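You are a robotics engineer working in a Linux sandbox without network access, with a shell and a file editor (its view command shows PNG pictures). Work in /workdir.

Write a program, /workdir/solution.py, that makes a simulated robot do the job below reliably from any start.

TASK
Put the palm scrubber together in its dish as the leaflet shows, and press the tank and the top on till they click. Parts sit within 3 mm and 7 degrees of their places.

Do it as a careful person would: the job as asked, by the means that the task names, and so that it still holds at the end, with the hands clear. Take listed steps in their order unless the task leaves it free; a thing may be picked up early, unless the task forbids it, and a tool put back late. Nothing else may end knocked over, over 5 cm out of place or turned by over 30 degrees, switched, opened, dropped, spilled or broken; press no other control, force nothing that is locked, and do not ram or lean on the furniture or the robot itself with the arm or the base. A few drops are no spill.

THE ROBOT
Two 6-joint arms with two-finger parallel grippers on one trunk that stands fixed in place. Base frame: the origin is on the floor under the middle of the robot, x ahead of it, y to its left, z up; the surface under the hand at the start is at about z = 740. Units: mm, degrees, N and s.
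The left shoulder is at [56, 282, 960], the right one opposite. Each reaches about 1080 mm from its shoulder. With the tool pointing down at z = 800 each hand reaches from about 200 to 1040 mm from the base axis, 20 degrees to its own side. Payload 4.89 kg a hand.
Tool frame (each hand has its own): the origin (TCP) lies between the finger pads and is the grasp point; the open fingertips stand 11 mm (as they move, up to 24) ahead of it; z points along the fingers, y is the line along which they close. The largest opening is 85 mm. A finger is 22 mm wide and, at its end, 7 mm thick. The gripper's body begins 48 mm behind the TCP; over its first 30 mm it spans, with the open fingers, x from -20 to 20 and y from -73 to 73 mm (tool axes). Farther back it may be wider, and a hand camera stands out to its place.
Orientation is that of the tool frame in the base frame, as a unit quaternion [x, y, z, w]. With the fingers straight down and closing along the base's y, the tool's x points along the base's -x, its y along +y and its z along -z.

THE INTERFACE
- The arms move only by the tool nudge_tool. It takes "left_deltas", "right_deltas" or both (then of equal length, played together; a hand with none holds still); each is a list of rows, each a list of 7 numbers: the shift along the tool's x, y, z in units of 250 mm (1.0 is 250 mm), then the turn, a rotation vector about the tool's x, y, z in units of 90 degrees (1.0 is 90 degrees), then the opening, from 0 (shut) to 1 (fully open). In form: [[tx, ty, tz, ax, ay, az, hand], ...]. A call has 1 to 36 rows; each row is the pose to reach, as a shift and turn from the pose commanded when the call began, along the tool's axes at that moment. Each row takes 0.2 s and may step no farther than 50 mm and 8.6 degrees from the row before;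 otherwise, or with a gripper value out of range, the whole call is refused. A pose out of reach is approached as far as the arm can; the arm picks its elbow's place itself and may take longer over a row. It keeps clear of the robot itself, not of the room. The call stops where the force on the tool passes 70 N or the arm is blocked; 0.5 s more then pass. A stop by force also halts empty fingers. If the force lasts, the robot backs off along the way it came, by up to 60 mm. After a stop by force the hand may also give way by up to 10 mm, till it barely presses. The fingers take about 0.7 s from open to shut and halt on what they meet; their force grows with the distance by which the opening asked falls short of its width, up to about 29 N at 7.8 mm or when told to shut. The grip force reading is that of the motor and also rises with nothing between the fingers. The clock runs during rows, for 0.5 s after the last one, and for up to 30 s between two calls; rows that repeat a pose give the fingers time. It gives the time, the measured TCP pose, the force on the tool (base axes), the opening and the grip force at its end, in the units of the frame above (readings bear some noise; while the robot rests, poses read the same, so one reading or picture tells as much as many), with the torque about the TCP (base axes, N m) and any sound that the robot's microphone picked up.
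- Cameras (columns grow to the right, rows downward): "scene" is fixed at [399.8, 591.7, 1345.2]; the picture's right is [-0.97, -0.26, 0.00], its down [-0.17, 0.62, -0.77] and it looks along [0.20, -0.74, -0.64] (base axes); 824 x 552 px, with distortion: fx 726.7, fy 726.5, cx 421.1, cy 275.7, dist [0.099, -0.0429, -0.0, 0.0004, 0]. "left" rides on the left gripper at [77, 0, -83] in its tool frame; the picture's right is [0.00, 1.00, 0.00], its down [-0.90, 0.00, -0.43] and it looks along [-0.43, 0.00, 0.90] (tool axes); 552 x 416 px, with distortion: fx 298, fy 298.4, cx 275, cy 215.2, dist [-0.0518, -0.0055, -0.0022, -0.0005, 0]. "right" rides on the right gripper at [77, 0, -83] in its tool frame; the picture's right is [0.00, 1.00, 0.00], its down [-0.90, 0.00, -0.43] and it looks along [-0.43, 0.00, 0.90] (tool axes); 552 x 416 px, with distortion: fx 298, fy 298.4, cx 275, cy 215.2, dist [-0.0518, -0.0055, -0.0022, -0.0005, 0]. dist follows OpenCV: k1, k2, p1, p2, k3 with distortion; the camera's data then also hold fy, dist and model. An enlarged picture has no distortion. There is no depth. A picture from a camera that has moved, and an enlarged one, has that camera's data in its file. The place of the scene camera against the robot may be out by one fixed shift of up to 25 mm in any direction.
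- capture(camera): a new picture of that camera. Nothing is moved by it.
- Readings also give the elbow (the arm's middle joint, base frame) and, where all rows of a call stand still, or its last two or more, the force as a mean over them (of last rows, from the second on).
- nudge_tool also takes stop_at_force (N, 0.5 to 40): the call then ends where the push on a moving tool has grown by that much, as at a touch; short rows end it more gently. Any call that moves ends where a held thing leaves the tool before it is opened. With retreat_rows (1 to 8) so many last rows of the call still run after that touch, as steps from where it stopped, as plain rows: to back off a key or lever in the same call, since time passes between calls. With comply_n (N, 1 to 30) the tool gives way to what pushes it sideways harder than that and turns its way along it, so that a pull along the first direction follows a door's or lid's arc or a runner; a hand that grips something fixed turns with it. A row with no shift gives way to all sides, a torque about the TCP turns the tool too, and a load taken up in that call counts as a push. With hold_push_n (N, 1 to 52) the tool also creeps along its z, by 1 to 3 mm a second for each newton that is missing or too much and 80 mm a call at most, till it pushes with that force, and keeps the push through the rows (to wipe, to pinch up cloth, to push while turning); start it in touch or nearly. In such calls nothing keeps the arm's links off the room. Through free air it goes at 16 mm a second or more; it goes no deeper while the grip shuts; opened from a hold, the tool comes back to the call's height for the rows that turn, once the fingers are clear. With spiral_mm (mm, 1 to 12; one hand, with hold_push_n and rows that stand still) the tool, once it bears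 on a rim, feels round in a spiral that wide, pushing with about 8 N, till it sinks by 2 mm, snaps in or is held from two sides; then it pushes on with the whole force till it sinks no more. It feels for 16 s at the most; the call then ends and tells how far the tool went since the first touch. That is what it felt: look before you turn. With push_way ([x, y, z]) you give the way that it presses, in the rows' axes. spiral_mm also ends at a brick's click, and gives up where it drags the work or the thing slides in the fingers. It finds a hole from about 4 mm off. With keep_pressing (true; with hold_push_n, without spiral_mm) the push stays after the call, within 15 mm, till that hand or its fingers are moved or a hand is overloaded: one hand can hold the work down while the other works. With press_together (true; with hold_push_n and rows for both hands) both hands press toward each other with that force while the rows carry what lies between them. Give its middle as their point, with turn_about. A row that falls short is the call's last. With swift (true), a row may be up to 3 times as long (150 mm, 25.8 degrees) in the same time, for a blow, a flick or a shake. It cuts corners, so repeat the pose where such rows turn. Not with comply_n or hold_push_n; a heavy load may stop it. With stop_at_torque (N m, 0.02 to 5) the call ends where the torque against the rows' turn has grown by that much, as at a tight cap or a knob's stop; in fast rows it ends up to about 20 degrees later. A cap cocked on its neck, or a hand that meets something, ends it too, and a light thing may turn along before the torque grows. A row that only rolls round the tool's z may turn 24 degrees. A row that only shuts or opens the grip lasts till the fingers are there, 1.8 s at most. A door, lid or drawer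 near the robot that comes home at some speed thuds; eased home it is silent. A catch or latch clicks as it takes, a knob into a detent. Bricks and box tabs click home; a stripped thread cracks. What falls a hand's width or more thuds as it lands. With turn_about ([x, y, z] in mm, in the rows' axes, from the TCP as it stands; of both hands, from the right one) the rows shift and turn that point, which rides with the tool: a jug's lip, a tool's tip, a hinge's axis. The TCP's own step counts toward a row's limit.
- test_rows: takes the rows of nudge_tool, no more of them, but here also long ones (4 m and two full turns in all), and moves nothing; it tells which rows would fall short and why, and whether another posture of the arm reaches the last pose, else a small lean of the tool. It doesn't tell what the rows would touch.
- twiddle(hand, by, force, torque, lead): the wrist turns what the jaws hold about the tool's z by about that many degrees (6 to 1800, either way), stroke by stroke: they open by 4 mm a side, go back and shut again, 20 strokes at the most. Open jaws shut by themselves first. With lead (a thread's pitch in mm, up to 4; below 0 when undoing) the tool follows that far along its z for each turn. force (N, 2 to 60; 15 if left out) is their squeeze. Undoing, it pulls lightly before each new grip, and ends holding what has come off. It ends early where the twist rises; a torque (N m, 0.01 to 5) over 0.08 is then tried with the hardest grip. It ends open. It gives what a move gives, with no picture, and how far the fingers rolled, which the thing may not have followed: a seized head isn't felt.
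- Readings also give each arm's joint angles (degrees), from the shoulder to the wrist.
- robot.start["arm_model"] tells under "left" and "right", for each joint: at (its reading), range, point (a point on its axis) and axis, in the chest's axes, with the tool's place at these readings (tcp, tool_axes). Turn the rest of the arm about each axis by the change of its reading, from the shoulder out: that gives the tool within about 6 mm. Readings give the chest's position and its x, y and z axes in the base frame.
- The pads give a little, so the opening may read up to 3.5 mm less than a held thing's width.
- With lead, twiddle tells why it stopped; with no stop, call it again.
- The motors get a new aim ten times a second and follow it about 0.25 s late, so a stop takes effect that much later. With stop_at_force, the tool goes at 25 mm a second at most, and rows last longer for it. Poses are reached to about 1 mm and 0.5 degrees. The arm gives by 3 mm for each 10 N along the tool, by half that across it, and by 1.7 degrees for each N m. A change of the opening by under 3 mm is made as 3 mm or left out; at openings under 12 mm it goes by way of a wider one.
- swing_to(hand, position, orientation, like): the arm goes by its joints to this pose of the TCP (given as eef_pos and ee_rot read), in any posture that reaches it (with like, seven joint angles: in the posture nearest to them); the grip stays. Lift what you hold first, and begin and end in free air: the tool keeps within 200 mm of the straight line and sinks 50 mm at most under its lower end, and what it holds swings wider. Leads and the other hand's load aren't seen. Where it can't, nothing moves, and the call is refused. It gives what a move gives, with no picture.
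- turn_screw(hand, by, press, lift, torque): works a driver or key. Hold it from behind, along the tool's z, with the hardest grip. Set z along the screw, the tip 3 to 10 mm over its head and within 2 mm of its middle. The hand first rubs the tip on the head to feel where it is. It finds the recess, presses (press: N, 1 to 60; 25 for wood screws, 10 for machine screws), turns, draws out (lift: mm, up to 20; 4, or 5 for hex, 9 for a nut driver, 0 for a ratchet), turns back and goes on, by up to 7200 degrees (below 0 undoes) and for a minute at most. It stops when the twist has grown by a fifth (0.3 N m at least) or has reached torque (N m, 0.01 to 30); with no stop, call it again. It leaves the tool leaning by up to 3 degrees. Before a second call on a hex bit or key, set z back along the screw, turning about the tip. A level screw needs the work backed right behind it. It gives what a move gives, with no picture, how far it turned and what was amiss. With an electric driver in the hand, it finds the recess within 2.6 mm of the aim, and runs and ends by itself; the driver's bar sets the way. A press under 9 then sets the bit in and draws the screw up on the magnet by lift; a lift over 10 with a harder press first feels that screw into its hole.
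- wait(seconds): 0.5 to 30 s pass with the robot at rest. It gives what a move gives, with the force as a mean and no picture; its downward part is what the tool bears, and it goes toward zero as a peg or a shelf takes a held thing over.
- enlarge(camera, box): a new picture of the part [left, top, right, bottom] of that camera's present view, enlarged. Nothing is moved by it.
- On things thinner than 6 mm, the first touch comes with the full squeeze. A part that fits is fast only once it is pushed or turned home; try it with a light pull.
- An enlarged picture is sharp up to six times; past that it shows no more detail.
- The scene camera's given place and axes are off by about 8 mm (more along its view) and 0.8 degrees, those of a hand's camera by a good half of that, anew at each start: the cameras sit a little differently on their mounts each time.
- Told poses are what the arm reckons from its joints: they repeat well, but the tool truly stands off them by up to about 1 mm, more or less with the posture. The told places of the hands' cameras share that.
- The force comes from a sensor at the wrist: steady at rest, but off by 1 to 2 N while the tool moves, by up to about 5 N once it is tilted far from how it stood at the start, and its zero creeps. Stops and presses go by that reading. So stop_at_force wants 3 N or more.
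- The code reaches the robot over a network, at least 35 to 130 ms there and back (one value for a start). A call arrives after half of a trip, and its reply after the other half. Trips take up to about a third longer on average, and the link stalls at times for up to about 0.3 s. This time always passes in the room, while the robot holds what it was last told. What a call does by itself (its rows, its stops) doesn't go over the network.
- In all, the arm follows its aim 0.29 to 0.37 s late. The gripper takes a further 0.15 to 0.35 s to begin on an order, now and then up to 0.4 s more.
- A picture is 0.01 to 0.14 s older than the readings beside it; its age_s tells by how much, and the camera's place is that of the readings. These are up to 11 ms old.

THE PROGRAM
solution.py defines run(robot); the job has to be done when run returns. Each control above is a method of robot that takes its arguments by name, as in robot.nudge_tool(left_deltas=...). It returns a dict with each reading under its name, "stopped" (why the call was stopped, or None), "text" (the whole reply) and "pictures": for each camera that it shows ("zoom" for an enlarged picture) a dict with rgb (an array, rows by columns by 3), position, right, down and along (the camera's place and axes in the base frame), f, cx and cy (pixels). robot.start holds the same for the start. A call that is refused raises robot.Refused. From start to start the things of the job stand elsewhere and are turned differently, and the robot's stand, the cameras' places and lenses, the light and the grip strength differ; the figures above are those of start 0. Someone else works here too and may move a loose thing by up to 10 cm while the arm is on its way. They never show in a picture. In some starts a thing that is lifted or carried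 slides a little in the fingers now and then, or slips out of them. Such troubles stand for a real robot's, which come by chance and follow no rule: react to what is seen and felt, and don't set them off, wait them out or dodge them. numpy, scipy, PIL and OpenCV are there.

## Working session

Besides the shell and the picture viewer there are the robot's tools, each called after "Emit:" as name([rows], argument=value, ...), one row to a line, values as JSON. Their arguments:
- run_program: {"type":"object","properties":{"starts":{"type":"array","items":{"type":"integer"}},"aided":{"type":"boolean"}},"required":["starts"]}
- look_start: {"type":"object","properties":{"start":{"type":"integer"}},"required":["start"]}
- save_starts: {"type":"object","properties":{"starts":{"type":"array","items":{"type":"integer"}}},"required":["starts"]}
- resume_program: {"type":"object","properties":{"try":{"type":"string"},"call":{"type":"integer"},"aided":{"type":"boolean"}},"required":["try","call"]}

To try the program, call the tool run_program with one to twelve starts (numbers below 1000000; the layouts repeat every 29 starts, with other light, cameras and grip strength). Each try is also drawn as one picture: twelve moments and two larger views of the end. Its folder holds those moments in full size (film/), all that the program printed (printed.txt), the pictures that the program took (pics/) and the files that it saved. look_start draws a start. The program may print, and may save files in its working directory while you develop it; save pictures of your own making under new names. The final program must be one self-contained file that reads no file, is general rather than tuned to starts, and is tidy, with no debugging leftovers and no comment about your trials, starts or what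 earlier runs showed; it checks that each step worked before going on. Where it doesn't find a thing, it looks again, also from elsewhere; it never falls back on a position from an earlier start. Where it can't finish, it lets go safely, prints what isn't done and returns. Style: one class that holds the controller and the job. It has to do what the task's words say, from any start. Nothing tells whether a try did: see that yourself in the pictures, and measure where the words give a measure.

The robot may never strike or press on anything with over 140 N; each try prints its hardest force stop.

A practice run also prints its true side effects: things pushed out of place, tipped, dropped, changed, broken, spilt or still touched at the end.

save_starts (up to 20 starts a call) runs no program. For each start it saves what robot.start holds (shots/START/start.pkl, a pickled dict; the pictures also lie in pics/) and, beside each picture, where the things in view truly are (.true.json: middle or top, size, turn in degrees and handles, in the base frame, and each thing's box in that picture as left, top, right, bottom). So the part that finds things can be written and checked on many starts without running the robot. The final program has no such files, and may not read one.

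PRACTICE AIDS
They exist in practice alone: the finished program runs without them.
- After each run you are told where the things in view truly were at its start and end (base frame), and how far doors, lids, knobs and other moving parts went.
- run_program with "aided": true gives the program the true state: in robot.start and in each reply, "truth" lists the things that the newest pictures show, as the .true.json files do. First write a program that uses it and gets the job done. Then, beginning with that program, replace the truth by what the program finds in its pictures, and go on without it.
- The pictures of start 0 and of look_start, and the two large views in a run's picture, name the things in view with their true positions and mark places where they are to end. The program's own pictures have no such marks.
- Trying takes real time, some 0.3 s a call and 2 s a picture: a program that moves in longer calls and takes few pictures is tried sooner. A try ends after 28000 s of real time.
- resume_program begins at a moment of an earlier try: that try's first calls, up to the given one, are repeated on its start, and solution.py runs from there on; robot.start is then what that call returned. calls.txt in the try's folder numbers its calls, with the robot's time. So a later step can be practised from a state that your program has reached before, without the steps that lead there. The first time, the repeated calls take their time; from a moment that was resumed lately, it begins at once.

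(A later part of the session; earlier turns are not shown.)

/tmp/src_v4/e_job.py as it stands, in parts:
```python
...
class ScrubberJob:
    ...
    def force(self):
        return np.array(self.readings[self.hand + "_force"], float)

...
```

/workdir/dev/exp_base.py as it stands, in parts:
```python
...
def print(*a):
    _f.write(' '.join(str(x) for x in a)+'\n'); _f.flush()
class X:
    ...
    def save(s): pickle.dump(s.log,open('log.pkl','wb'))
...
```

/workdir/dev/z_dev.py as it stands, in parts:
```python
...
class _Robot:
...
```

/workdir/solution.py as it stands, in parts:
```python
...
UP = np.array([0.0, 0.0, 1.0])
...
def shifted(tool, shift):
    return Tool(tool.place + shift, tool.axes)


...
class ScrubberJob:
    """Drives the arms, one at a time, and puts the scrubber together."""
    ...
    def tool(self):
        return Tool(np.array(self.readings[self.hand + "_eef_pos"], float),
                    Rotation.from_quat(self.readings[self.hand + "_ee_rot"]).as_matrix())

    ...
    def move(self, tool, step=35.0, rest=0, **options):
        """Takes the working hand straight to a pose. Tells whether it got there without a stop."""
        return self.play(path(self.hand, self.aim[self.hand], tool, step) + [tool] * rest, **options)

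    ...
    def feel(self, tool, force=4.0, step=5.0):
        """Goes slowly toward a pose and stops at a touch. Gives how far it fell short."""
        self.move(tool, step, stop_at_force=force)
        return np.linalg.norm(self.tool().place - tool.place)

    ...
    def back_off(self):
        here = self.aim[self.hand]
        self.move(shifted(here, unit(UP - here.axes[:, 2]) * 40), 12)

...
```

```bash
cd /workdir; cat src/b_geom.py; cat dev/z_dev.py
```

```text
RADIUS = {name: max(r for r, _ in section) for name, section in SECTION.items()}
HEIGHT = {name: max(z for _, z in section) for name, section in SECTION.items()}


# ---------------------------------------------------------------- geometry

def unit(v):
    v = np.asarray(v, float)
    return v / np.maximum(np.linalg.norm(v, axis=-1, keepdims=True), 1e-12)


def angle(a, b):
    return float(np.degrees(np.arccos(np.clip(unit(a) @ unit(b), -1, 1))))


def turn(axis, degrees):
    return Rotation.from_rotvec(unit(axis) * np.radians(degrees)).as_matrix()


def swing(a, b):
    """The least rotation that takes direction a to direction b."""
    axis = np.cross(a, b)
    return turn(axis if np.linalg.norm(axis) > 1e-9 else frame(a)[:, 0], angle(a, b))


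def heading(degrees):
    return np.array([np.cos(np.radians(degrees)), np.sin(np.radians(degrees)), 0.0])


def frame(z, toward=(0.8, 0.36, 0.48)):
    """Axes (as columns) with the given z, and x as near to `toward` as can be."""
    y = unit(np.cross(z, toward))
    return np.column_stack([np.cross(y, z), y, z])


def grid(xs, ys):
    return np.stack(np.meshgrid(xs, ys, [0.0], indexing="ij"), -1)[:, :, 0]


def middle(name, pose):
    return pose.foot + pose.axis * HEIGHT[name] / 2


def about_middle(name, centre, axis):
    return Pose(np.asarray(centre, float) - axis * HEIGHT[name] / 2, axis)


def depth_below_middle(name, axis):
    r, z = np.array(SECTION[name]).T
    return float(np.max(r * np.hypot(axis[0], axis[1]) - (z - HEIGHT[name] / 2) * axis[2]))


def ground_level(z):
    """The height of the board or of the mat, whichever is nearer to z."""
    return BOARD_Z if z > (BOARD_Z + MAT_Z) / 2 else MAT_Z


@lru_cache(None)
def section_distance(name):
    """Signed distance to the section, on a 0.2 mm grid that reaches 20 mm beyond it."""
    solid = np.zeros((int(HEIGHT[name] * 5) + 200, int(RADIUS[name] * 5) + 100), np.uint8)
    cv2.fillPoly(solid, [np.round((np.array(SECTION[name]) + [0, 20]) * 5).astype(np.int32)], 1)
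    return (cv2.distanceTransform(1 - solid, cv2.DIST_L2, 5) - cv2.distanceTransform(solid, cv2.DIST_L2, 5) + solid) / 5


def part_distance(name, pose, points):
    """Signed distance of points to a part; right up to 20 mm, and at least 20 beyond."""
    grid = section_distance(name)
    offset = points - pose.foot
    z = offset @ pose.axis
    r = np.sqrt(np.maximum(np.einsum("...i,...i", offset, offset) - z * z, 0))
    return grid[np.clip(z * 5 + 100.5, 0, grid.shape[0] - 1).astype(int),
                np.minimum(r * 5 + 0.5, grid.shape[1] - 1).astype(int)]


def tip_ahead(opening):
    """How far the fingertips stand ahead of the TCP; they swing on 57 mm links."""
    return 57 * np.sqrt(1 - (opening / 114 - 0.094) ** 2) - 32.3


def outline(name, pose, eye, spacing):
    """Points on the lines that a part shows from `eye`, and the lines' directions there."""
    section = np.array(SECTION[name], float)
    run = np.roll(section, -1, 0) - section
    normal = unit(run[:, ::-1] * [1, -1])
    axes = frame(pose.axis, eye - pose.foot + 1e-6)
    ex, _, ez = (eye - pose.foot) @ axes
    points, tangents = [], []
    for i, (r, z) in enumerate(section):
        before, after = normal[i - 1], normal[i]
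        if r > 0:
            a = np.linspace(0, 2 * np.pi, max(12, int(2 * np.pi * r / spacing)), endpoint=False)
            faces = [n[0] * (ex * np.cos(a) - r) + n[1] * (ez - z) > 0 for n in (before, after)]
            convex = before[0] * after[1] - before[1] * after[0] > 0
            a = a[(faces[0] ^ faces[1]) & convex | faces[0] & faces[1] & (i in CREASES[name])]
            points.append(np.column_stack([r * np.cos(a), r * np.sin(a), np.full(len(a), z)]))
            tangents.append(np.column_stack([-np.sin(a), np.cos(a), 0 * a]))
        count = int(np.linalg.norm(run[i]) / spacing)
        cos = (after[0] * r - after[1] * (ez - z)) / (after[0] * ex) if after[0] > 0.01 else 2
        if count and abs(cos) < 1:
            on = section[i] + run[i] * (np.arange(count)[:, None] + 0.5) / count
            for sin in (np.sqrt(1 - cos * cos), -np.sqrt(1 - cos * cos)):
                points.append(np.column_stack([on[:, 0] * cos, on[:, 0] * sin, on[:, 1]]))
                tangents.append(np.tile(unit([run[i, 0] * cos, run[i, 0] * sin, run[i, 1]]), (count, 1)))
    points, tangents = np.vstack(points) @ axes.T + pose.foot, np.vstack(tangents) @ axes.T
    seen = ~behind_part(name, pose, points, eye)
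    return points[seen], tangents[seen]


def wire_outline(pose, eye, spacing):
    """The like for the spring, a helix whose first and last turns are flat."""
    radius, rise = RADIUS["spring"] - WIRE_RADIUS, HEIGHT["spring"] - 2 * WIRE_RADIUS
    turns = np.arange(-1, rise / WIRE_PITCH + 1, spacing / (np.pi * radius))
    a = 2 * np.pi * turns + pose.spin
    wire = np.column_stack([radius * np.cos(a), radius * np.sin(a), WIRE_RADIUS + np.clip(WIRE_PITCH * turns, 0, rise)])
    wire = wire @ frame(pose.axis).T + pose.foot - eye
    tangents = unit(np.gradient(wire, axis=0))
    flank = WIRE_RADIUS * unit(np.cross(tangents, wire))
    points = np.vstack([wire + flank, wire - flank])
    along = unit(points) @ wire.T
    covered = np.sum(wire ** 2, 1) - along ** 2 < WIRE_RADIUS ** 2 + spacing ** 2 / 2
    seen = ~np.any(covered & (along < np.linalg.norm(points, axis=1)[:, None] - 1.5 * WIRE_RADIUS), 1)
    return points[seen] + eye, np.vstack([tangents, tangents])[seen]


def behind_part(name, pose, points, eye):
    steps = np.concatenate([[0.6, 1.2], np.arange(2, 12, 1.0), np.arange(12, 100, 2.5)])
    rays = points[:, None] + unit(eye - points)[:, None] * steps[:, None]
    return part_distance(name, pose, rays).min(1) < -0.15


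# ---------------------------------------------------------------- pictures

def mounted(told, mount):
    """A camera's true place and axes (as rows), from the told ones and its shift and turn on the mount."""
    eye, axes = told
    return eye + mount[:3] @ axes, Rotation.from_rotvec(mount[3:]).as_matrix().T @ axes


def make_view(rgb, eye, axes, f, centre, told=None, tool=None, opening=None):
    rgb = rgb.astype(np.float32)
    smooth = blur(rgb, 1.0)
    gradient = [cv2.Sobel(smooth, -1, 1, 0) / 8, cv2.Sobel(smooth, -1, 0, 1) / 8]
    return View(rgb, gradient, eye, axes, f, np.array(centre, float), told, tool, opening)


def picture_view(picture, mount=np.zeros(6), tool=None, opening=None):
    """The view of a picture that has no distortion."""
    axes = Rotation.from_matrix([picture[k] for k in ("right", "down", "along")]).as_matrix()
    told = np.array(picture["position"], float), axes
    return make_view(picture["rgb"], *mounted(told, mount), picture["f"], (picture["cx"], picture["cy"]),
                     told, tool, opening)


def project(view, points):
    local = (points - view.eye) @ view.axes.T
    return local[..., :2] / np.maximum(local[..., 2:], 1.0) * view.f + view.centre


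def on_level(view, pixels, z):
    """Where the rays through pixels meet the level z."""
    flat = (np.asarray(pixels, float) - view.centre) / view.f
    rays = np.concatenate([flat, np.ones(flat.shape[:-1] + (1,))], -1) @ view.axes
    return view.eye + rays * (z - view.eye[2]) / rays[..., 2:]


def pixels_per_mm(view, point):
    return view.f / ((point - view.eye) @ view.axes[2])


def sample(image, pixels, border=cv2.BORDER_REPLICATE):
    """Values of an image at an array (rows by columns by 2) of pixel places."""
    return cv2.remap(image, pixels.astype(np.float32), None, cv2.INTER_LINEAR, borderMode=border)


def blur(image, sigma):
    return cv2.GaussianBlur(image, (0, 0), sigma)


def disc(radius):
    size = 2 * max(1, int(round(radius))) + 1
    return cv2.getStructuringElement(cv2.MORPH_ELLIPSE, (size, size))


def ramp(value, low, high):
    return np.clip((value - low) / (high - low), 0, 1)


def in_sight(view, points):
    """Which points lie inside the picture and are not behind the fingers."""
    pixels = project(view, points)
    seen = np.all((pixels > 3) & (pixels < np.array(view.rgb.shape[1::-1]) - 4), -1)
    if view.tool is None:
        return seen
    place, axes = view.tool
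    eye = (view.eye - place) @ axes
    rays = (points - view.eye) @ axes + 1e-9
    half, tip = view.opening / 2, tip_ahead(view.opening)
    boxes = [([-12, half - 0.8, tip - 40], [12, half + 9, tip + 1]),
             ([-8, half + 7, tip - 40], [8, half + 15, tip - 2]),
             ([-21, half + 1, -90], [21, half + 60, tip - 36])]
    for (low, high), side in product(boxes, ([1, 1, 1], [1, -1, 1])):
        a, b = (np.multiply(low, side) - eye) / rays, (np.multiply(high, side) - eye) / rays
        enter, leave = np.minimum(a, b).max(-1), np.maximum(a, b).min(-1)
        seen &= ~((enter < leave) & (enter < 1) & (leave > 0))
    return seen


def visible_outline(name, pose, view, spacing, others=()):
    """The outline's points, their pixels, and the normals to the outline in the picture."""
    if name == "spring":
        points, tangents = wire_outline(pose, view.eye, spacing)
    else:
        points, tangents = outline(name, pose, view.eye, spacing)
    seen = in_sight(view, points)
    for other, other_pose in others:
        seen &= ~behind_part(other, other_pose, points, view.eye)
    if name == "head" and pose.axis @ unit(view.eye - pose.foot) > 0.4:
        seen &= (points - pose.foot) @ pose.axis > BRISTLES - 0.1
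    points, tangents = points[seen], tangents[seen]
    pixels = project(view, points)
    along = unit(project(view, points + 0.05 * tangents) - pixels)
    return points, pixels, along[:, ::-1] * [1, -1]


def redness(view):
    """A view in which only the edges of red things are left."""
    return view._replace(gradient=[np.dstack([g[..., 0] - g[..., 1], g[..., 0] - g[..., 2]]) for g in view.gradient])


def match_edges(name, pose, view, reach, others=()):
    """Looks across the outline for edges within `reach` mm.

    Gives the outline's points, the directions across it, how far the edge lies that way, and its strength (0 to 1).
    """
    points, pixels, normals = visible_outline(name, pose, view, RADIUS[name] / 22, others)
    if len(points) == 0:
        return points, points, np.zeros(0), np.zeros(0)
    local = (points - view.eye) @ view.axes.T
    across = np.column_stack([normals, -np.sum(normals * local[:, :2], 1) / local[:, 2]]) @ view.axes
    scale = np.linalg.norm(across, axis=1) * view.f / local[:, 2]
    span = int(np.ceil(max(reach * np.median(scale), 2)))
    steps = np.arange(-span - 1, span + 2)
    places = pixels[:, None] + normals[:, None] * steps[:, None]
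    gx, gy = (sample(g, places) for g in view.gradient)
    nx, ny = normals[:, 0, None, None], normals[:, 1, None, None]
    cross, along = np.linalg.norm(gx * nx + gy * ny, axis=2), np.linalg.norm(gy * nx - gx * ny, axis=2)
    low, mid, high = cross[:, :-2], cross[:, 1:-1], cross[:, 2:]
    clear = np.maximum(mid - 1.5 * along[:, 1:-1] - 1.0, 0)
    strength = clear / (clear + 3.0) * ((mid >= low) & (mid > high))
    best = np.argmax(strength * np.exp(-0.7 * (steps[1:-1] / span) ** 2), 1)
    low, mid, high, strength = (v[np.arange(len(best)), best] for v in (low, mid, high, strength))
    offset = steps[1:-1][best] + np.clip(0.5 * (high - low) / np.maximum(2 * mid - low - high, 1e-6), -0.5, 0.5)
    return points, unit(across), offset / scale, strength


def pose_terms(name, pose, points, across):
    """How far points move across the outline for a shift of the part (3) and a turn about its middle (3)."""
    return np.column_stack([across, np.cross(points - middle(name, pose), across) @ frame(pose.axis)])


def stepped(name, pose, step):
    axis = Rotation.from_rotvec(frame(pose.axis)[:, :2] @ step[3:5]).apply(pose.axis)
    return about_middle(name, middle(name, pose) + step[:3], axis)._replace(spin=pose.spin + step[5])


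def robust_step(terms, offsets, strength, scale, prior_terms, prior_offsets):
    """Least squares that lets go of edges which disagree by much more than `scale`."""
    step = np.zeros(terms.shape[1])
    for width in scale * np.array([4, 2, 1.5, 1, 1, 1]):
        weight = strength / (1 + ((offsets - terms @ step) / width) ** 2) ** 2 / 0.3 ** 2
        step = np.linalg.solve((terms.T * weight) @ terms + prior_terms.T @ prior_terms,
                               (terms.T * weight) @ offsets + prior_terms.T @ prior_offsets)
    return step


def fit(name, pose, views, others=(), prior=None):
    """Fits a part's pose to the edges in some views. Gives the pose and its support.

    A prior is (pose, axes, spread of the middle along these axes in mm, spread of the tilt about them in degrees).
    Upside down a part shows few lines, which are easily met by chance; that counts for less unless bristles show.
    """
    if name == "spring":
        pose = max((pose._replace(spin=spin) for spin in np.radians(range(0, 360, 36))),
                   key=lambda spun: sum(support(name, spun, view, others) for view in views))
    for reach in (min(3, RADIUS[name] / 5), min(2, RADIUS[name] / 6), 1.2, 0.7, 0.4, 0.4):
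        points, across, offsets, strength = (
            np.concatenate(v) for v in zip(*(match_edges(name, pose, view, reach, others) for view in views)))
        prior_terms, prior_offsets = np.diag([0.3, 0.3, 0.3, 4, 4, 1]), np.zeros(6)
        if prior:
            wanted, axes, shift, tilt = prior
            spread = np.concatenate([shift, np.radians(tilt)])
            terms = block_diag(axes.T, axes.T @ frame(pose.axis) * [1, 1, 0])
            gap = np.concatenate([(middle(name, wanted) - middle(name, pose)) @ axes,
                                  np.cross(pose.axis, wanted.axis) @ axes])
            prior_terms = np.vstack([prior_terms, terms / spread[:, None]])
            prior_offsets = np.concatenate([prior_offsets, gap / spread])
        pose = stepped(name, pose, robust_step(pose_terms(name, pose, points, across), offsets, strength,
                                               0.15 + reach / 5, prior_terms, prior_offsets))
    share = np.mean([support(name, pose, view, others) for view in views])
    if pose.axis[2] < -0.5 and name not in REVERSIBLE:
        share += 0.2 if name == "head" and tufted(pose, views[0]) else -0.12
    return pose, share


def support(name, pose, view, others=()):
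    """The share of a part's outline that has an edge on it; less if only a short piece of the outline shows."""
    _, _, offsets, strength = match_edges(name, pose, view, 0.5, others)
    return float(np.sum(ramp(strength, 0, 0.4) * ramp(np.abs(offsets), 0.6, 0.25)) / max(len(offsets), 100))


def certainty(name, pose, views, others):
    """A pose's support if it may shift a little for each view, since the arm's reckoning is off by a millimetre."""
    return np.mean([fit(name, pose, [view], others, (pose, np.eye(3), [1] * 3, [0.3] * 3))[1] for view in views])


def tufted(pose, view):
    """Whether a part's underside looks rough all over, as the tips of bristles do."""
    span = np.arange(-15.5, 16)
    light = np.log(sample(view.rgb, project(view, pose.foot + grid(span, span) @ frame(pose.axis).T))[..., 1] + 8)
    return light.reshape(4, 8, 4, 8).std((1, 3)).min() > 0.09


def directions(step, most=180):
    """Directions about `step` degrees apart, from straight up to `most` degrees away from it."""
    found = []
    for tilt in np.radians(np.arange(0, most + 1, step)):
        count = max(1, round(360 * np.sin(tilt) / step))
        found += [UP * np.cos(tilt) + heading(360 * k / count) * np.sin(tilt) for k in range(count)]
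    return found


def edge_field(view, sigma):
    """Thin edges as blurred vectors at twice their angle, so that opposite contrasts agree."""
    gx, gy = view.gradient
    field = np.dstack([np.sum(gx * gx - gy * gy, 2), np.sum(2 * gx * gy, 2)])
    size = np.sqrt(np.linalg.norm(field, axis=2)) + 1e-3
    ridge = np.maximum(size - blur(size, 2.0) - 0.3, 0)
    return blur(field * (ridge / (size + 4) / size ** 2)[..., None], sigma)


def slide(name, poses, view, reach, others=()):
    """Slides each pose across the view, by up to `reach` mm, to where it meets most edges. Gives scores and middles."""
    scale = pixels_per_mm(view, middle(name, poses[0]))
    grain = max(0.35 + RADIUS[name] / 40, reach / 20)
    field = edge_field(view, max(grain * scale, 1.0))
    count = int(reach / grain)
    shifts = grain * np.array([s for s in product(range(-count, count + 1), repeat=2) if np.hypot(*s) <= count + 0.5])
    scores, middles = np.zeros(len(poses)), np.array([middle(name, pose) for pose in poses])
    for i, pose in enumerate(poses):
        _, pixels, normals = visible_outline(name, pose, view, RADIUS[name] / 9, others)
        if len(pixels) > 8:
            nx, ny = normals.T
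            met = sample(field, pixels[None] + scale * shifts[:, None], cv2.BORDER_CONSTANT)
            score = np.einsum("spk,kp->s", met, [nx * nx - ny * ny, 2 * nx * ny]) / (len(pixels) + 40)
            scores[i] = score.max()
            middles[i] += shifts[np.argmax(score)] @ view.axes[:2]
    return scores, middles


def search(name, poses, views, reach, others=(), prior=None):
    """The best fit that starts within `reach` mm of one of some rough poses, and its support."""
    best, share = fit(name, poses[0], views, others, prior)
    for _ in range(2):
        scores, middles = zip(*(slide(name, poses, view, reach, others) for view in views))
        ranked = np.argsort(-sum(scores))
        upright = [i for i in ranked if poses[i].axis[2] > 0.8]
        for i in dict.fromkeys([0, *upright[:3], *ranked[:5]]):
            rays = [unit(m[i] - view.eye) for m, view in zip(middles, views)]
            across = [np.eye(3) - 0.998 * np.outer(ray, ray) for ray in rays]
            centre = np.linalg.solve(sum(across), sum(a @ m[i] for a, m in zip(across, middles)))
            pose, met = fit(name, about_middle(name, centre, poses[i].axis), views, others, prior)
            if met > share + 0.015:
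                best, share = pose, met
        if share > 0.85:
            break
        poses, reach = [about_middle(name, middle(name, best), frame(best.axis) @ d) for d in directions(6, 12)], 5
    return best, share


def calibration(name, views, poses):
    """The shift and turn of a hand camera on its mount that make its sightings of a part agree, and their misfits."""
    seen = [(view.axes @ (middle(name, pose) - view.eye), view.axes @ pose.axis) for view, pose in zip(views, poses)]

    def misfits(x):
        rows = []
        for view, (centre, axis) in zip(views, seen):
            eye, axes = mounted(view.told, x[:6])
            shift = (axes @ (x[6:9] - eye) - centre * (1 + x[11])) @ frame(unit(centre))
            tilt = np.degrees(axes @ unit([x[9], x[10], 1]) - axis)[:2]
            rows.append(np.concatenate([shift / [0.15, 0.15, 0.4], tilt / 0.4]))
        return np.array(rows)

    def with_priors(x, level):
        rest = [] if level is None else [(x[8] - depth_below_middle(name, unit([x[9], x[10], 1])) - level) / 0.2]
        return np.concatenate([misfits(x).ravel(), x[:3] / 5, x[3:6] / 0.01, x[11:] / 0.01, rest])

    best = np.concatenate([np.zeros(6), middle(name, poses[0]), poses[0].axis[:2], [0]])
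    best = least_squares(with_priors, best, x_scale="jac", args=[None]).x
    bottom = best[8] - depth_below_middle(name, unit([best[9], best[10], 1]))
    best = least_squares(with_priors, best, x_scale="jac", args=[ground_level(bottom)]).x
    return best[:6], np.abs(misfits(best)).max(1)


# ======== development only
import pickle, traceback
np.set_printoptions(precision=2, suppress=True, linewidth=200)
_DROP = []; _JOB = []; _rng = np.random.default_rng()
_MOST = 8; _out = open("out.txt", "w"); _T = {}; _S = []; _now = [0, 0]
def trace(*a):
    def f(x):
        if isinstance(x, (float, np.floating)): return "%.2f" % x
        if isinstance(x, tuple): return "(" + " ".join(map(f, x)) + ")"
        return str(x)
    if a[0] == "SETBACK":
        _now.append(1)
        if len(_now) > 2 + _MOST: _out.write("ABORT %s\n" % (a,)); raise KeyError("abort")
    _out.write("%5.0f c%d s%d " % (_now[0], _now[1], len(_S) - 1) + " ".join(map(f, a)) + "\n"); _out.flush()
def error(name, pose):
    t = [t for k, t in _T.items() if k.endswith(name)]
    if not t: return "at %s tilt %.1f" % (middle(name, pose).round(1), angle(pose.axis, UP))
    return "ERR %s tilt %.1f/%d at %s" % ((middle(name, pose) - t[0]["centre"]).round(1), angle(pose.axis, UP), t[0]["tilt"], t[0]["centre"])
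ScrubberJob.force = lambda self: np.array(self.readings[self.hand + '_force'], float)
class _Robot:
    def __init__(s, r):
        s.r = r; s.start = r.start; s.Refused = r.Refused
        if any(h not in r.start["pictures"] for h in SIDE):
            s.start = dict(r.wait(seconds=0.5), pictures={h: r.capture(camera=h)["pictures"][h] for h in SIDE})
    def __getattr__(s, k):
        def call(**kw):
            job = _JOB and _JOB[0]
            key = job and job.hand + "_deltas"
            if k == "nudge_tool" and job and job.load in _DROP and len(kw) == 1 and len(kw[key]) >= 4 and _rng.random() < 0.4:
                _DROP.remove(job.load); j = _rng.integers(0, len(kw[key]) - 1)
                for row in kw[key][j:]: row[6] = (job.width() + 14) / 85
                r = s.r.nudge_tool(**kw); trace("INJECTED DROP", job.load, j, len(kw[key]), r[job.hand + "_eef_pos"]); _now[1] += 2
                return dict(s.r.nudge_tool(**{key: [[0] * 7]}), stopped="left the tool")
            r = getattr(s.r, k)(**kw); _now[1] += 1
            _now[0] = r.get("t", _now[0])
            _T.update({t["name"]: t for t in r.get("truth", [])})
            odd = [l[:150] for l in r["text"].split("\n") if "heard" in l or "short" in l or "commanded" in l and "force on the tool chan" not in l]
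            if odd: trace("   >", odd)
            return r
        return call
_search, _fit, _depth = search, fit, [0]
def _pack(v): return dict(v._asdict(), rgb=cv2.imencode(".png", np.clip(v.rgb, 0, 255).astype(np.uint8))[1], gradient=None, tool=v.tool and tuple(v.tool))
def _plain(x): return [_plain(y) for y in x] if isinstance(x, (list, tuple)) else x
def search(name, poses, views, reach, others=(), prior=None):
    _depth[0] += 1; r = _search(name, poses, views, reach, others, prior); _depth[0] -= 1
    _S.append(dict(name=name, poses=_plain(poses), views=[_pack(v) for v in views], reach=reach, others=_plain(others), prior=_plain(prior), result=_plain(r), T=dict(_T)))
    return r
def fit(name, pose, views, others=(), prior=None):
    r = _fit(name, pose, views, others, prior)
    if not _depth[0]: _S.append(dict(name=name, poses=_plain([pose]), views=[_pack(v) for v in views], reach=0, others=_plain(others), prior=_plain(prior), result=_plain(r), T=dict(_T)))
    return r
_find_table = find_table
def find_table(view):
    t = _find_table(view)
    _S.append(dict(name="table", views=[_pack(view)], result=_plain(t), T=dict(_T))); trace("table", t and (t.board, t.near, t.right, t.left, t.leaflet))
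    return t
def run(robot):
    try: _JOB.append(ScrubberJob(_Robot(robot))); _JOB[0].run()
    except Exception: trace(traceback.format_exc()); print(traceback.format_exc()[-600:])
    pickle.dump(_S, open("fits.pkl", "wb"))
```

```bash
cd /workdir; sed -n 125,146p runs/058_start256/calls.txt | cut -c1-200; ls runs/058_start256/pics | tail -22 | head -20; cat src/d_plan.py | sed -n 1,240p
```

```text
125 199.7 s enlarge
126 200.3 s enlarge
127 202.0 s nudge_tool
128 203.1 s nudge_tool
129 204.5 s nudge_tool
130 206.2 s nudge_tool
131 207.8 s nudge_tool
132 209.5 s nudge_tool
133 209.5 s enlarge
134 212.0 s nudge_tool
135 212.1 s enlarge
136 217.3 s nudge_tool
137 220.1 s nudge_tool
138 221.6 s nudge_tool
139 223.7 s nudge_tool
140 223.7 s enlarge
141 225.3 s nudge_tool
142 225.3 s enlarge
143 230.3 s nudge_tool
144 232.8 s nudge_tool
145 234.3 s nudge_tool
146 236.4 s nudge_tool
157_zoom.json
157_zoom.png
163_zoom.json
163_zoom.png
165_zoom.json
165_zoom.png
171_zoom.json
171_zoom.png
173_zoom.json
173_zoom.png
177_zoom.json
177_zoom.png
179_zoom.json
179_zoom.png
182_zoom.json
182_zoom.png
184_zoom.json
184_zoom.png
188_zoom.json
188_zoom.png


# ---------------------------------------------------------------- the arm and its room

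def arm_plane(hand, place, way):
    """For a tool at `place` that points `way`: the arm's root, its wrist, and the normal of the plane it bends in."""
    root = np.array([60.0, 420.0 * SIDE[hand], 960.0])
    wrist = place - 242 * way
    x, y, _ = wrist - root
    bearing = np.arctan2(y, x) + SIDE[hand] * np.arcsin(133 / max(np.hypot(x, y), 133))
    return root, wrist, heading(np.degrees(bearing) + 90)


def unrolled(hand, place, way):
    """The tool's axes with the last joint in the middle of its range."""
    return frame(way, np.cross(arm_plane(hand, place, way)[2], way))


def roll(hand, tool):
    x, y, _ = tool.axes[:, 0] @ unrolled(hand, tool.place, tool.axes[:, 2])
    return float(np.degrees(np.arctan2(y, x)))


def wrist_joints(hand, tool):
    """The arm's root and its three wrist joints, from the forearm out."""
    root, wrist, normal = arm_plane(hand, tool.place, tool.axes[:, 2])
    bend = wrist + 100 * unit(np.cross(normal, tool.axes[:, 2]))
    return np.array([root, bend + 133 * SIDE[hand] * normal, bend, wrist])


def in_reach(hand, tool, spare=0):
    root, forearm_end = wrist_joints(hand, tool)[:2]
    return 200 < np.linalg.norm(forearm_end - root) < 805 - spare and abs(roll(hand, tool)) < 171


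def path(hand, start, end, step):
    """Tool poses along a straight line, at most `step` mm and 7 degrees apart, that keep the last joint in range."""
    ways, rolls = (start.axes[:, 2], end.axes[:, 2]), (roll(hand, start), roll(hand, end))
    count = int(np.linalg.norm(end.place - start.place) / step) + 1
    while True:
        tools = []
        for t in np.arange(1, count + 1) / count:
            place, way = start.place + t * (end.place - start.place), unit(ways[0] + t * (ways[1] - ways[0]))
            tools.append(Tool(place, turn(way, rolls[0] + t * (rolls[1] - rolls[0])) @ unrolled(hand, place, way)))
        widest = max(np.linalg.norm(turn_between(a, b)) for a, b in zip([start] + tools, tools))
        if widest <= 7:
            return tools
        count = int(count * widest / 7) + 1


def turn_between(start, end):
    """The rotation vector, in degrees and in the first tool pose's axes, that leads to the second."""
    return np.degrees(Rotation.from_matrix(start.axes.T @ end.axes).as_rotvec())


def alike(tool, other):
    return np.linalg.norm(tool.place - other.place) < 3 and np.linalg.norm(turn_between(tool, other)) < 8


def shifted(tool, shift):
    return Tool(tool.place + shift, tool.axes)


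def to_tool(tool, pose):
    return Pose((pose.foot - tool.place) @ tool.axes, pose.axis @ tool.axes)


def from_tool(tool, pose):
    return Pose(tool.place + tool.axes @ pose.foot, tool.axes @ pose.axis)


@lru_cache(None)
def hand_balls(opening):
    """Balls (x, y, z, radius; tool frame) for the fingers, the gripper's body, the camera and its line of sight."""
    half, tip = opening / 2, tip_ahead(opening)
    finger = [(x, half + y, tip - z, 0) for x, y, z in product((-11, -5.5, 0, 5.5, 11), (0, 7.5), (0, 8, 16, 30))]
    finger += [(0, half + 7, tip - z, 8) for z in (11, 20, 29)]
    finger += [(0, half + 10, tip - 50, 19), (0, half / 2 + 32, -62, 22)]
    body = [(0, 0, -75, 30), (-33, 0, -85, 20), (0, 0, -112, 46), (0, 0, -150, 46), (0, 0, -195, 48), (0, 0, -280, 50)]
    camera = [(84, 0, -97, 23), (58, 0, -115, 14), (50, 0, -44, 4), (31, 0, -16, 4)]
    return np.vstack([finger, np.multiply(finger, [1, -1, 1, 1]), body, camera])


def beyond(*gaps):
    """The signed distance to a box-like solid, from the distances beyond each of its faces."""
    gaps = np.array(gaps)
    return np.linalg.norm(np.maximum(gaps, 0), axis=0) + np.minimum(gaps.max(0), 0)


def board_margin(table, points):
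    """How far inside the board's edge points lie."""
    return np.min(BOARD_HALF - np.abs((points - table.board) @ table.axes)[..., :2], -1)


def over_ground(table, points):
    return np.minimum(points[:, 2] - MAT_Z, beyond(-board_margin(table, points) - 1.5, points[:, 2] - BOARD_Z))


def off_things(table, parts, points):
    """Distance of points to the parts, the leaflet and whatever stands beside the mat."""
    y, height = points[:, 1], points[:, 2] - MAT_Z
    face = unit(table.facing + UP * np.tan(np.radians(LEAFLET_LEAN)))
    gaps = [beyond((points - table.leaflet) @ face - 3, height - LEAFLET_HEIGHT),
            beyond(np.minimum(y - table.right + 8, table.left + 4 - y), height - CLUTTER_HEIGHT)]
    for name, pose in parts:
        offset = points - middle(name, pose)
        gap = beyond(np.linalg.norm(np.cross(offset, pose.axis), axis=1) - RADIUS[name],
                     np.abs(offset @ pose.axis) - HEIGHT[name] / 2)
        gaps.append(np.maximum(gap, part_distance(name, pose, points)) if name in ("dish", "head") else gap)
    return np.min(gaps, 0)


def clearance(hand, tool, opening, table, parts):
    """The least room between the hand and the ground, and between the hand and the things on it."""
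    balls = hand_balls(round(opening))
    centres = np.vstack([tool.place + balls[:, :3] @ tool.axes.T, wrist_joints(hand, tool)[1:]])
    radii = np.append(balls[:, 3], [60] * 3)
    return np.min(over_ground(table, centres) - radii), np.min(off_things(table, parts, centres) - radii)


def lowest(name, pose):
    return middle(name, pose)[2] - depth_below_middle(name, pose.axis)


def highest(name, pose):
    return middle(name, pose)[2] + depth_below_middle(name, -pose.axis)


def settled(name, pose, eye):
    """A pose measured from `eye`, made to rest flat on the board or the mat if it nearly does."""
    centre, ground = middle(name, pose), ground_level(lowest(name, pose))
    for axis in [UP, -UP] + [unit(pose.axis * [1, 1, 0])] * (name in SMALL):
        gap = centre[2] - depth_below_middle(name, axis) - ground
        if angle(axis, pose.axis) < 3.5 and abs(gap) < 4:
            return about_middle(name, centre - gap * (eye - centre) / (eye - centre)[2], axis)
    return pose


def flanks(name, axis):
    """How far a part with this axis (tool frame) reaches from its middle toward each finger."""
    return np.array([depth_below_middle(name, side * axis[[2, 0, 1]]) for side in (1, -1)])


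def grip_width(name, held):
    return GRIP_WIDTH[name] if abs(held.axis[1]) < 0.3 else flanks(name, held.axis).sum()


def end_grips(name):
    """Poses in the tool frame in which a part is held by its ends, squarely or aslant."""
    held = []
    for axis, x in product(directions(30), (0, -9, 9)):
        axis = axis[[0, 2, 1]]
        near, far = flanks(name, axis)
        if abs(axis[1]) > 0.3:
            held.append(about_middle(name, [x, (near - far) / 2, tip_ahead(near + far) - grip_depth(name)], axis))
    return held


def grip_depth(name):
    return min(RADIUS[name] * 0.83, 12)


def side_grips(name, purpose):
    """Poses in the tool frame in which to hold a part, to "mount" it, to "stand" it up or to "lay" it down.

    Each comes from the angle between tool and part, and from where the fingertips' lower corner lies:
    how far above the part's foot and how far beside its axis.
    """
    low, waist = GRIP_HEIGHT[name], WAIST[name]
    if purpose == "mount":
        shapes = [(25, low, 2)] if name == "seal" else [(0, low, 11), (12, low, 7), (24, low, 5)]
    else:
        shapes = []
        for pitch in (40, 50) if purpose == "stand" else (90, 75, 105, 135):
            sin, cos = np.sin(np.radians(pitch)), np.cos(np.radians(pitch))
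            beside = max(22 * cos, 0) - grip_depth(name)
            shapes.append((pitch, max(2, waist - 11 * sin + (beside - 11 * cos) * cos / sin), beside))
    held = []
    for (pitch, height, beside), side, y in product(shapes, (1, -1), (-20.6, 20.6) if name == "seal" else (0,)):
        axis, outward = (turn([0, side, 0], pitch) @ v for v in (-UP, [side, 0, 0]))
        corner = np.array([11 * side, y, tip_ahead(GRIP_WIDTH[name])])
        held.append(Pose(corner - axis * height - outward * beside, axis))
    return held


def best_tool(hand, held, pose, opening, table, parts):
    """The cost and the tool pose of the easiest way to have a part, held so, at `pose`; the pose is None if none."""
    best = np.inf, None
    for spin in range(0, 360, 15):
        axes = turn(pose.axis, spin) @ frame(pose.axis, (0, 1, 0.001)) @ frame(held.axis, (0, 1, 0.001)).T
        tool = Tool(pose.foot - axes @ held.foot, axes)
        lean = angle(axes[:, 2], -UP)
        approach = [shifted(tool, -axes[:, 2] * back) for back in (0, 20, 45)]
        if lean > 60 or not all(in_reach(hand, t) for t in (tool, shifted(approach[-1], UP * 80))):
            continue
        ground, room = np.min([clearance(hand, t, opening, table, parts) for t in approach], 0)
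        cost = abs(roll(hand, tool)) / 50 + lean / 20 - min(room, 12) - min(ground, 1)
        if ground > -0.5 and room > 0.5 and cost < best[0]:
            best = cost, tool
    return best


def grasps(hand, name, pose, purpose, table, parts):
    """The ways to take a part, the best first: for a purpose of `side_grips`, or to "free" it from a tight spot."""
    found = []
    grips = end_grips(name) if purpose == "free" else side_grips(name, purpose)
    for held, (spare, penalty) in product(grips, ((14, 0), (7, 4))):
        opening = grip_width(name, held) + spare - 3 * (name == "seal")
        cost, tool = best_tool(hand, held, pose, opening, table, parts)
        if tool:
            slant = {"mount": angle(held.axis, -UP), "free": angle(np.abs(held.axis), [0, 1, 0])}.get(purpose, 0)
            found.append((cost + penalty + slant / 4, Grasp(tool, held, opening)))
    return [grasp for _, grasp in sorted(found, key=lambda f: f[0])]


def stopover(hand, name, held, near, table, parts):
    """A tool pose that sets a held part on a free spot of the board: upright if the grip allows, else on its side."""
    upright = angle(held.axis, -UP) < 65
    spots = table.board + grid(np.arange(-75, 76, 15.0), np.arange(-165, 166, 15.0)).reshape(-1, 3) @ table.axes.T
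    free = off_things(table, parts, spots + UP * 3) - RADIUS[name] * (1 if upright else 1.5)
    margin = board_margin(table, spots) - RADIUS[name]
    cost = np.linalg.norm(spots - near, axis=1) / 10 - np.minimum(free, 45) - np.minimum(margin, 30)
    for i in np.argsort(cost):
        if free[i] < 8 or margin[i] < 3:
            continue
        for axis in [UP] if upright else [heading(a) for a in (180, 150, 210, 120, 240, 90, 270)]:
            pose = about_middle(name, spots[i] + UP * depth_below_middle(name, axis), axis)
            ease, tool = best_tool(hand, held, pose, grip_width(name, held) + 14, table, parts)
            if ease < -3 and grasps(hand, name, pose, "mount" if upright else "stand", table, parts):
                return tool
    return None
```

```bash
cd /workdir; ls runs/058_start256/pics/*.png | tail -16; python3 - <<'E'
from PIL import Image
import glob
f=sorted(glob.glob('/workdir/runs/058_start256/pics/*.png'))
sel=f[-12:-10]+f[-2:]
ims=[Image.open(x) for x in sel]
w,h=ims[0].size
m=Image.new('RGB',(2*w,2*h))
for i,im in enumerate(ims): m.paste(im,((i%2)*w,(i//2)*h))
m.thumbnail((1200,900)); m.save('/workdir/pics/jam.png'); print(sel)
E
```

```text
runs/058_start256/pics/138_zoom.png
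runs/058_start256/pics/140_zoom.png
runs/058_start256/pics/146_zoom.png
runs/058_start256/pics/147_zoom.png
runs/058_start256/pics/155_zoom.png
runs/058_start256/pics/157_zoom.png
runs/058_start256/pics/163_zoom.png
runs/058_start256/pics/165_zoom.png
runs/058_start256/pics/171_zoom.png
runs/058_start256/pics/173_zoom.png
runs/058_start256/pics/177_zoom.png
runs/058_start256/pics/179_zoom.png
runs/058_start256/pics/182_zoom.png
runs/058_start256/pics/184_zoom.png
runs/058_start256/pics/188_zoom.png
runs/058_start256/pics/190_zoom.png
['/workdir/runs/058_start256/pics/155_zoom.png', '/workdir/runs/058_start256/pics/157_zoom.png', '/workdir/runs/058_start256/pics/188_zoom.png', '/workdir/runs/058_start256/pics/190_zoom.png']
```

View /workdir/pics/jam.png

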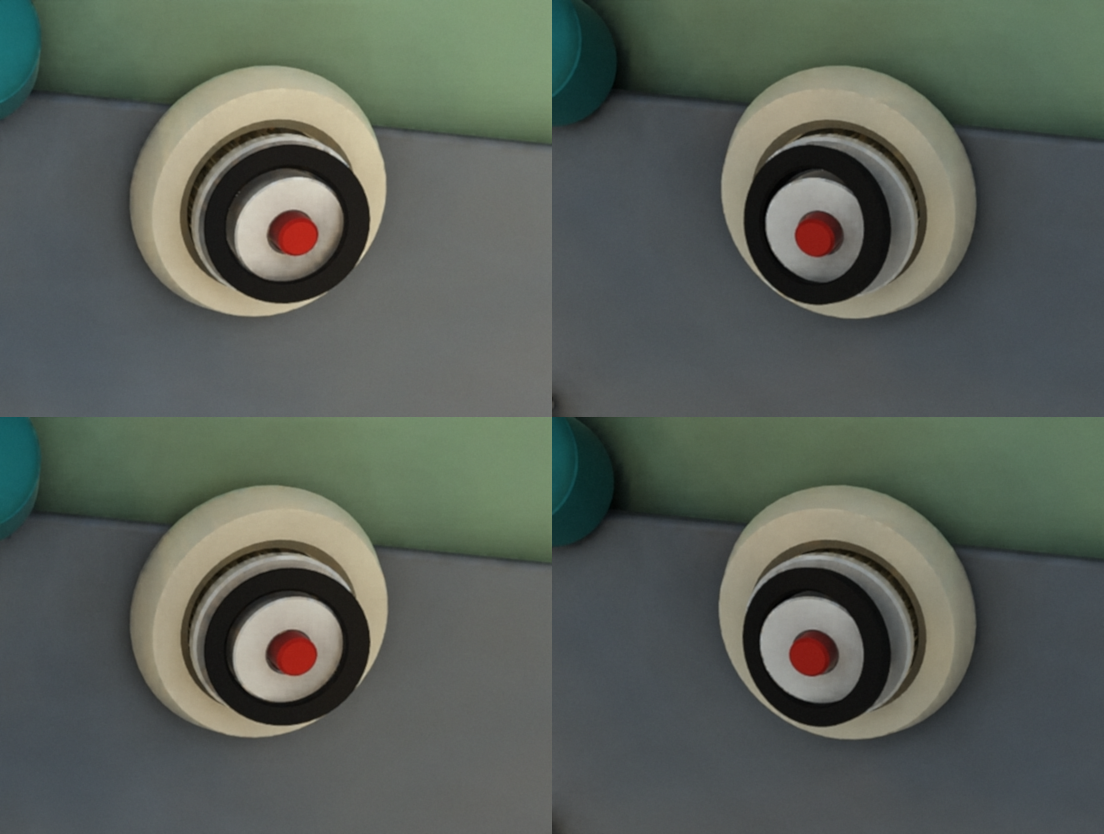

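```bash
cd /workdir; cat > dev/x_jam.py <<'E'

def run(robot):
    job = ScrubberJob(_Robot(robot)); job.hand = "right"; job.opening["right"] = 37
    def show(tag):
        r = job.robot.capture(camera="scene")
        t = {x["name"].split()[-1]: (x["centre"], x["tilt"]) for x in r.get("truth", []) if any(k in x["name"] for k in ("seal", "head", "dish"))}
        print(tag, job.tool().place, job.force(), t)
    show("start")
    home = shifted(job.tool(), -UP * 28)
    job.feel(shifted(home, -2 * UP), 8, 2.5); show("felt")
    for n in (12, 18, 25):
        job.move(job.aim["right"], rest=8, hold_push_n=n); show("push %d" % n)
    job.back_off(); show("off")
E
cat src/*.py dev/z_dev.py dev/x_jam.py > solution.py
```

```text
(no output)
```

Emit:
resume_program(try="058_start256", call=136, aided=true)

```text
start 256: the program ran to its end; ended at 230 s after 14 calls; force stops 0; side effects: none; picture: runs/059_start256/film.png
truly, at the start (base frame, mm): scrubber dish middle [691.0, -110.0, 764.0], turned 25.0 degrees; bristle head middle [794.0, 61.0, 773.0], turned -130.0 degrees; soap valve middle [809.0, -107.0, 764.0], turned -30.0 degrees; tank seal middle [700.0, 90.0, 756.0], turned -147.0 degrees; pump spring middle [779.0, -256.0, 763.0], turned 45.0 degrees; soap tank middle [845.0, -42.0, 779.0], turned 119.0 degrees; pump top middle [641.0, -212.0, 764.0], turned 148.0 degrees; tray divider middle [725.0, -317.0, 766.0], turned 0.0 degrees; cloth tray middle [755.0, -480.0, 760.0], turned -90.0 degrees; striped glass cloth middle [647.0, 255.0, 750.0], its own corners [[751.0, 356.0, 745.0], [590.0, 382.0, 741.0], [554.0, 141.0, 741.0], [742.0, 142.0, 743.0]], 55% lying open; lemon curd jar middle [635.0, -710.0, 766.0], turned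 -90.0 degrees
truly, at the end (base frame, mm): scrubber dish middle [691.0, -111.0, 764.0], turned 25.0 degrees; bristle head middle [692.0, -111.0, 779.0], turned -146.0 degrees; soap valve middle [692.0, -111.0, 797.0], turned -33.0 degrees; tank seal middle [691.0, -112.0, 798.0], turned -157.0 degrees; pump spring middle [779.0, -256.0, 763.0], turned 45.0 degrees; soap tank middle [845.0, -42.0, 779.0], turned 119.0 degrees; pump top middle [640.0, -212.0, 764.0], turned 148.0 degrees; small grey board middle [761.0, -79.0, 747.0], turned -95.0 degrees; tray divider middle [725.0, -317.0, 766.0], turned 0.0 degrees; scrubber leaflet middle [1028.0, -86.0, 874.0], turned -89.0 degrees; striped glass cloth middle [647.0, 255.0, 750.0], its own corners [[751.0, 356.0, 745.0], [590.0, 382.0, 741.0], [554.0, 141.0, 741.0], [742.0, 142.0, 743.0]], 55% lying open; cloth tray middle [755.0, -480.0, 760.0], turned -90.0 degrees; checked tea towel middle [857.0, 252.0, 754.0], its own corners [[904.0, 288.0, 748.0], [801.0, 364.0, 726.0], [754.0, 135.0, 748.0], [967.0, 158.0, 741.0]], 37% lying open
start [ 690.8 -111.3  845.2] [ 0.  -0.1 -0.3] {'dish': ([691.0, -110.0, 764.0], 0), 'head': ([692.0, -110.0, 779.0], 0), 'seal': ([691.0, -112.0, 798.0], 21)}
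felt [ 691.2 -110.9  828.5] [0.2 0.3 1.2] {'dish': ([691.0, -110.0, 764.0], 0), 'head': ([692.0, -110.0, 779.0], 0), 'seal': ([691.0, -112.0, 802.0], 1)}
push 12 [ 691.4 -111.   828.2] [-0.1  0.2 11.9] {'dish': ([691.0, -110.0, 764.0], 0), 'head': ([692.0, -110.0, 779.0], 0), 'seal': ([691.0, -112.0, 802.0], 1)}
push 18 [ 692.1 -110.4  827.5] [-0.2  0.7 17.3] {'dish': ([691.0, -110.0, 764.0], 0), 'head': ([692.0, -110.0, 779.0], 0), 'seal': ([691.0, -112.0, 802.0], 1)}
push 25 [ 693.  -109.7  827. ] [ 0.5  1.4 24.5] {'dish': ([691.0, -111.0, 764.0], 0), 'head': ([692.0, -111.0, 779.0], 1), 'seal': ([691.0, -112.0, 801.0], 3)}
off [ 690.6 -110.8  853. ] [ 0.1 -0.2 -0.6] {'dish': ([691.0, -111.0, 764.0], 0), 'head': ([692.0, -111.0, 779.0], 0), 'seal': ([691.0, -112.0, 798.0], 20)}
```

```bash
cd /workdir; python3 - <<'E'
s=open('dev/x_jam.py').read()
a=s.index('    for n in (12'); b=s.index('    job.back_off()')
s=s[:a]+'''    job.move(job.aim["right"], rest=4, hold_push_n=8, spiral_mm=4); show("spiral"); print(job.readings["text"][-700:])
'''+s[b:]
open('dev/x_jam.py','w').write(s)
E
cat src/*.py dev/z_dev.py dev/x_jam.py > solution.py
```

```text
(no output)
```

Emit:
resume_program(try="058_start256", call=136, aided=true)

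```text
start 256: the program ran to its end; ended at 240 s after 10 calls; force stops 0; side effects: none; picture: runs/060_start256/film.png
truly, at the start (base frame, mm): scrubber dish middle [691.0, -110.0, 764.0], turned 25.0 degrees; bristle head middle [794.0, 61.0, 773.0], turned -130.0 degrees; soap valve middle [809.0, -107.0, 764.0], turned -30.0 degrees; tank seal middle [700.0, 90.0, 756.0], turned -147.0 degrees; pump spring middle [779.0, -256.0, 763.0], turned 45.0 degrees; soap tank middle [845.0, -42.0, 779.0], turned 119.0 degrees; pump top middle [641.0, -212.0, 764.0], turned 148.0 degrees; tray divider middle [725.0, -317.0, 766.0], turned 0.0 degrees; cloth tray middle [755.0, -480.0, 760.0], turned -90.0 degrees; striped glass cloth middle [647.0, 255.0, 750.0], its own corners [[751.0, 356.0, 745.0], [590.0, 382.0, 741.0], [554.0, 141.0, 741.0], [742.0, 142.0, 743.0]], 55% lying open; lemon curd jar middle [635.0, -710.0, 766.0], turned -90.0 degrees
truly, at the end (base frame, mm): scrubber dish middle [690.0, -111.0, 764.0], turned 25.0 degrees; bristle head middle [689.0, -110.0, 779.0], turned -143.0 degrees; soap valve middle [689.0, -110.0, 797.0], turned -31.0 degrees; tank seal middle [688.0, -112.0, 798.0], turned -154.0 degrees; pump spring middle [779.0, -256.0, 763.0], turned 45.0 degrees; soap tank middle [844.0, -42.0, 779.0], turned 119.0 degrees; pump top middle [640.0, -212.0, 764.0], turned 148.0 degrees; small grey board middle [761.0, -79.0, 747.0], turned -95.0 degrees; tray divider middle [725.0, -317.0, 766.0], turned 0.0 degrees; scrubber leaflet middle [1028.0, -86.0, 874.0], turned -89.0 degrees; striped glass cloth middle [647.0, 255.0, 750.0], its own corners [[751.0, 356.0, 745.0], [590.0, 382.0, 741.0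], [554.0, 141.0, 741.0], [742.0, 142.0, 743.0]], 55% lying open; cloth tray middle [755.0, -480.0, 760.0], turned -90.0 degrees; checked tea towel middle [857.0, 252.0, 754.0], its own corners [[904.0, 288.0, 748.0], [801.0, 364.0, 726.0], [754.0, 135.0, 748.0], [967.0, 158.0, 741.0]], 37% lying open
start [ 690.8 -111.3  845.2] [ 0.  -0.1 -0.3] {'dish': ([691.0, -110.0, 764.0], 0), 'head': ([692.0, -110.0, 779.0], 0), 'seal': ([691.0, -112.0, 798.0], 21)}
felt [ 691.4 -110.5  828.3] [0.  0.4 1.4] {'dish': ([691.0, -110.0, 764.0], 0), 'head': ([692.0, -110.0, 779.0], 0), 'seal': ([691.0, -112.0, 802.0], 1)}
spiral [ 691.3 -105.4  827. ] [ 3.3 -0.6  8.2] {'dish': ([690.0, -111.0, 764.0], 0), 'head': ([689.0, -110.0, 779.0], 0), 'seal': ([686.0, -112.0, 801.0], 4)}
left_grip_width: 85.2
left_grip_force: 0.2
left_joint angles: [-33.9, -16.0, 0.0, 129.6, 113.7, 90.0, -33.8]
left_elbow: [-33.2, 349.1, 1368.9]
right_eef_pos: [691.3, -105.4, 827.0]
right_ee_rot: [0.381, 0.924, 0.004, 0.002]
right_force: [3.3, -0.6, 8.2]
right_mean force: [2.08, 0.03, 7.75]
right_torque: [0.03, -0.09, 0.03]
right_grip_width: 36.7
right_grip_force: 1.5
right_joint angles: [15.5, 39.0, 0.0, 85.5, 125.0, 89.9, 60.3]
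right_elbow: [316.0, -341.9, 1289.9]
right joints allow a turn about the tool's z of: [110.0, -230.0]
the right tool went since the first touch: [0.1, 5.1, -1.3]
chest position: [0.1, 0.0, 960.2]
chest axes: [[1.0, 0.0, 0.0001], [0.0, 1.0, 0.0], [-0.0001, 0.0, 1.0]]
off [ 689.  -105.5  862.3] [ 0.4  0.4 -0.7] {'dish': ([690.0, -111.0, 764.0], 0), 'head': ([689.0, -110.0, 779.0], 0), 'seal': ([688.0, -112.0, 798.0], 21)}
```

```bash
cd /workdir; python3 - <<'E'
s=open('dev/x_jam.py').read()
a=s.index('    job.feel(shifted(home'); b=s.index('    job.back_off()')
s=s[:a]+'''    high = home.axes[:, 1] * np.sign(home.axes[1, 1]); print(high)
    job.move(shifted(home, 20 * UP - 11 * high), 5); show("above")
    for k in (1, 2, 3, 4):
        job.feel(shifted(home, (20 - 2 * k) * UP + (-11 + 3.1 * k) * high), 8, 2.5); show("diag")
    job.feel(shifted(home, -2 * UP), 8, 2.5); show("felt")
'''+s[b:]
open('dev/x_jam.py','w').write(s)
E
cat src/*.py dev/z_dev.py dev/x_jam.py > solution.py
```

```text
(no output)
```

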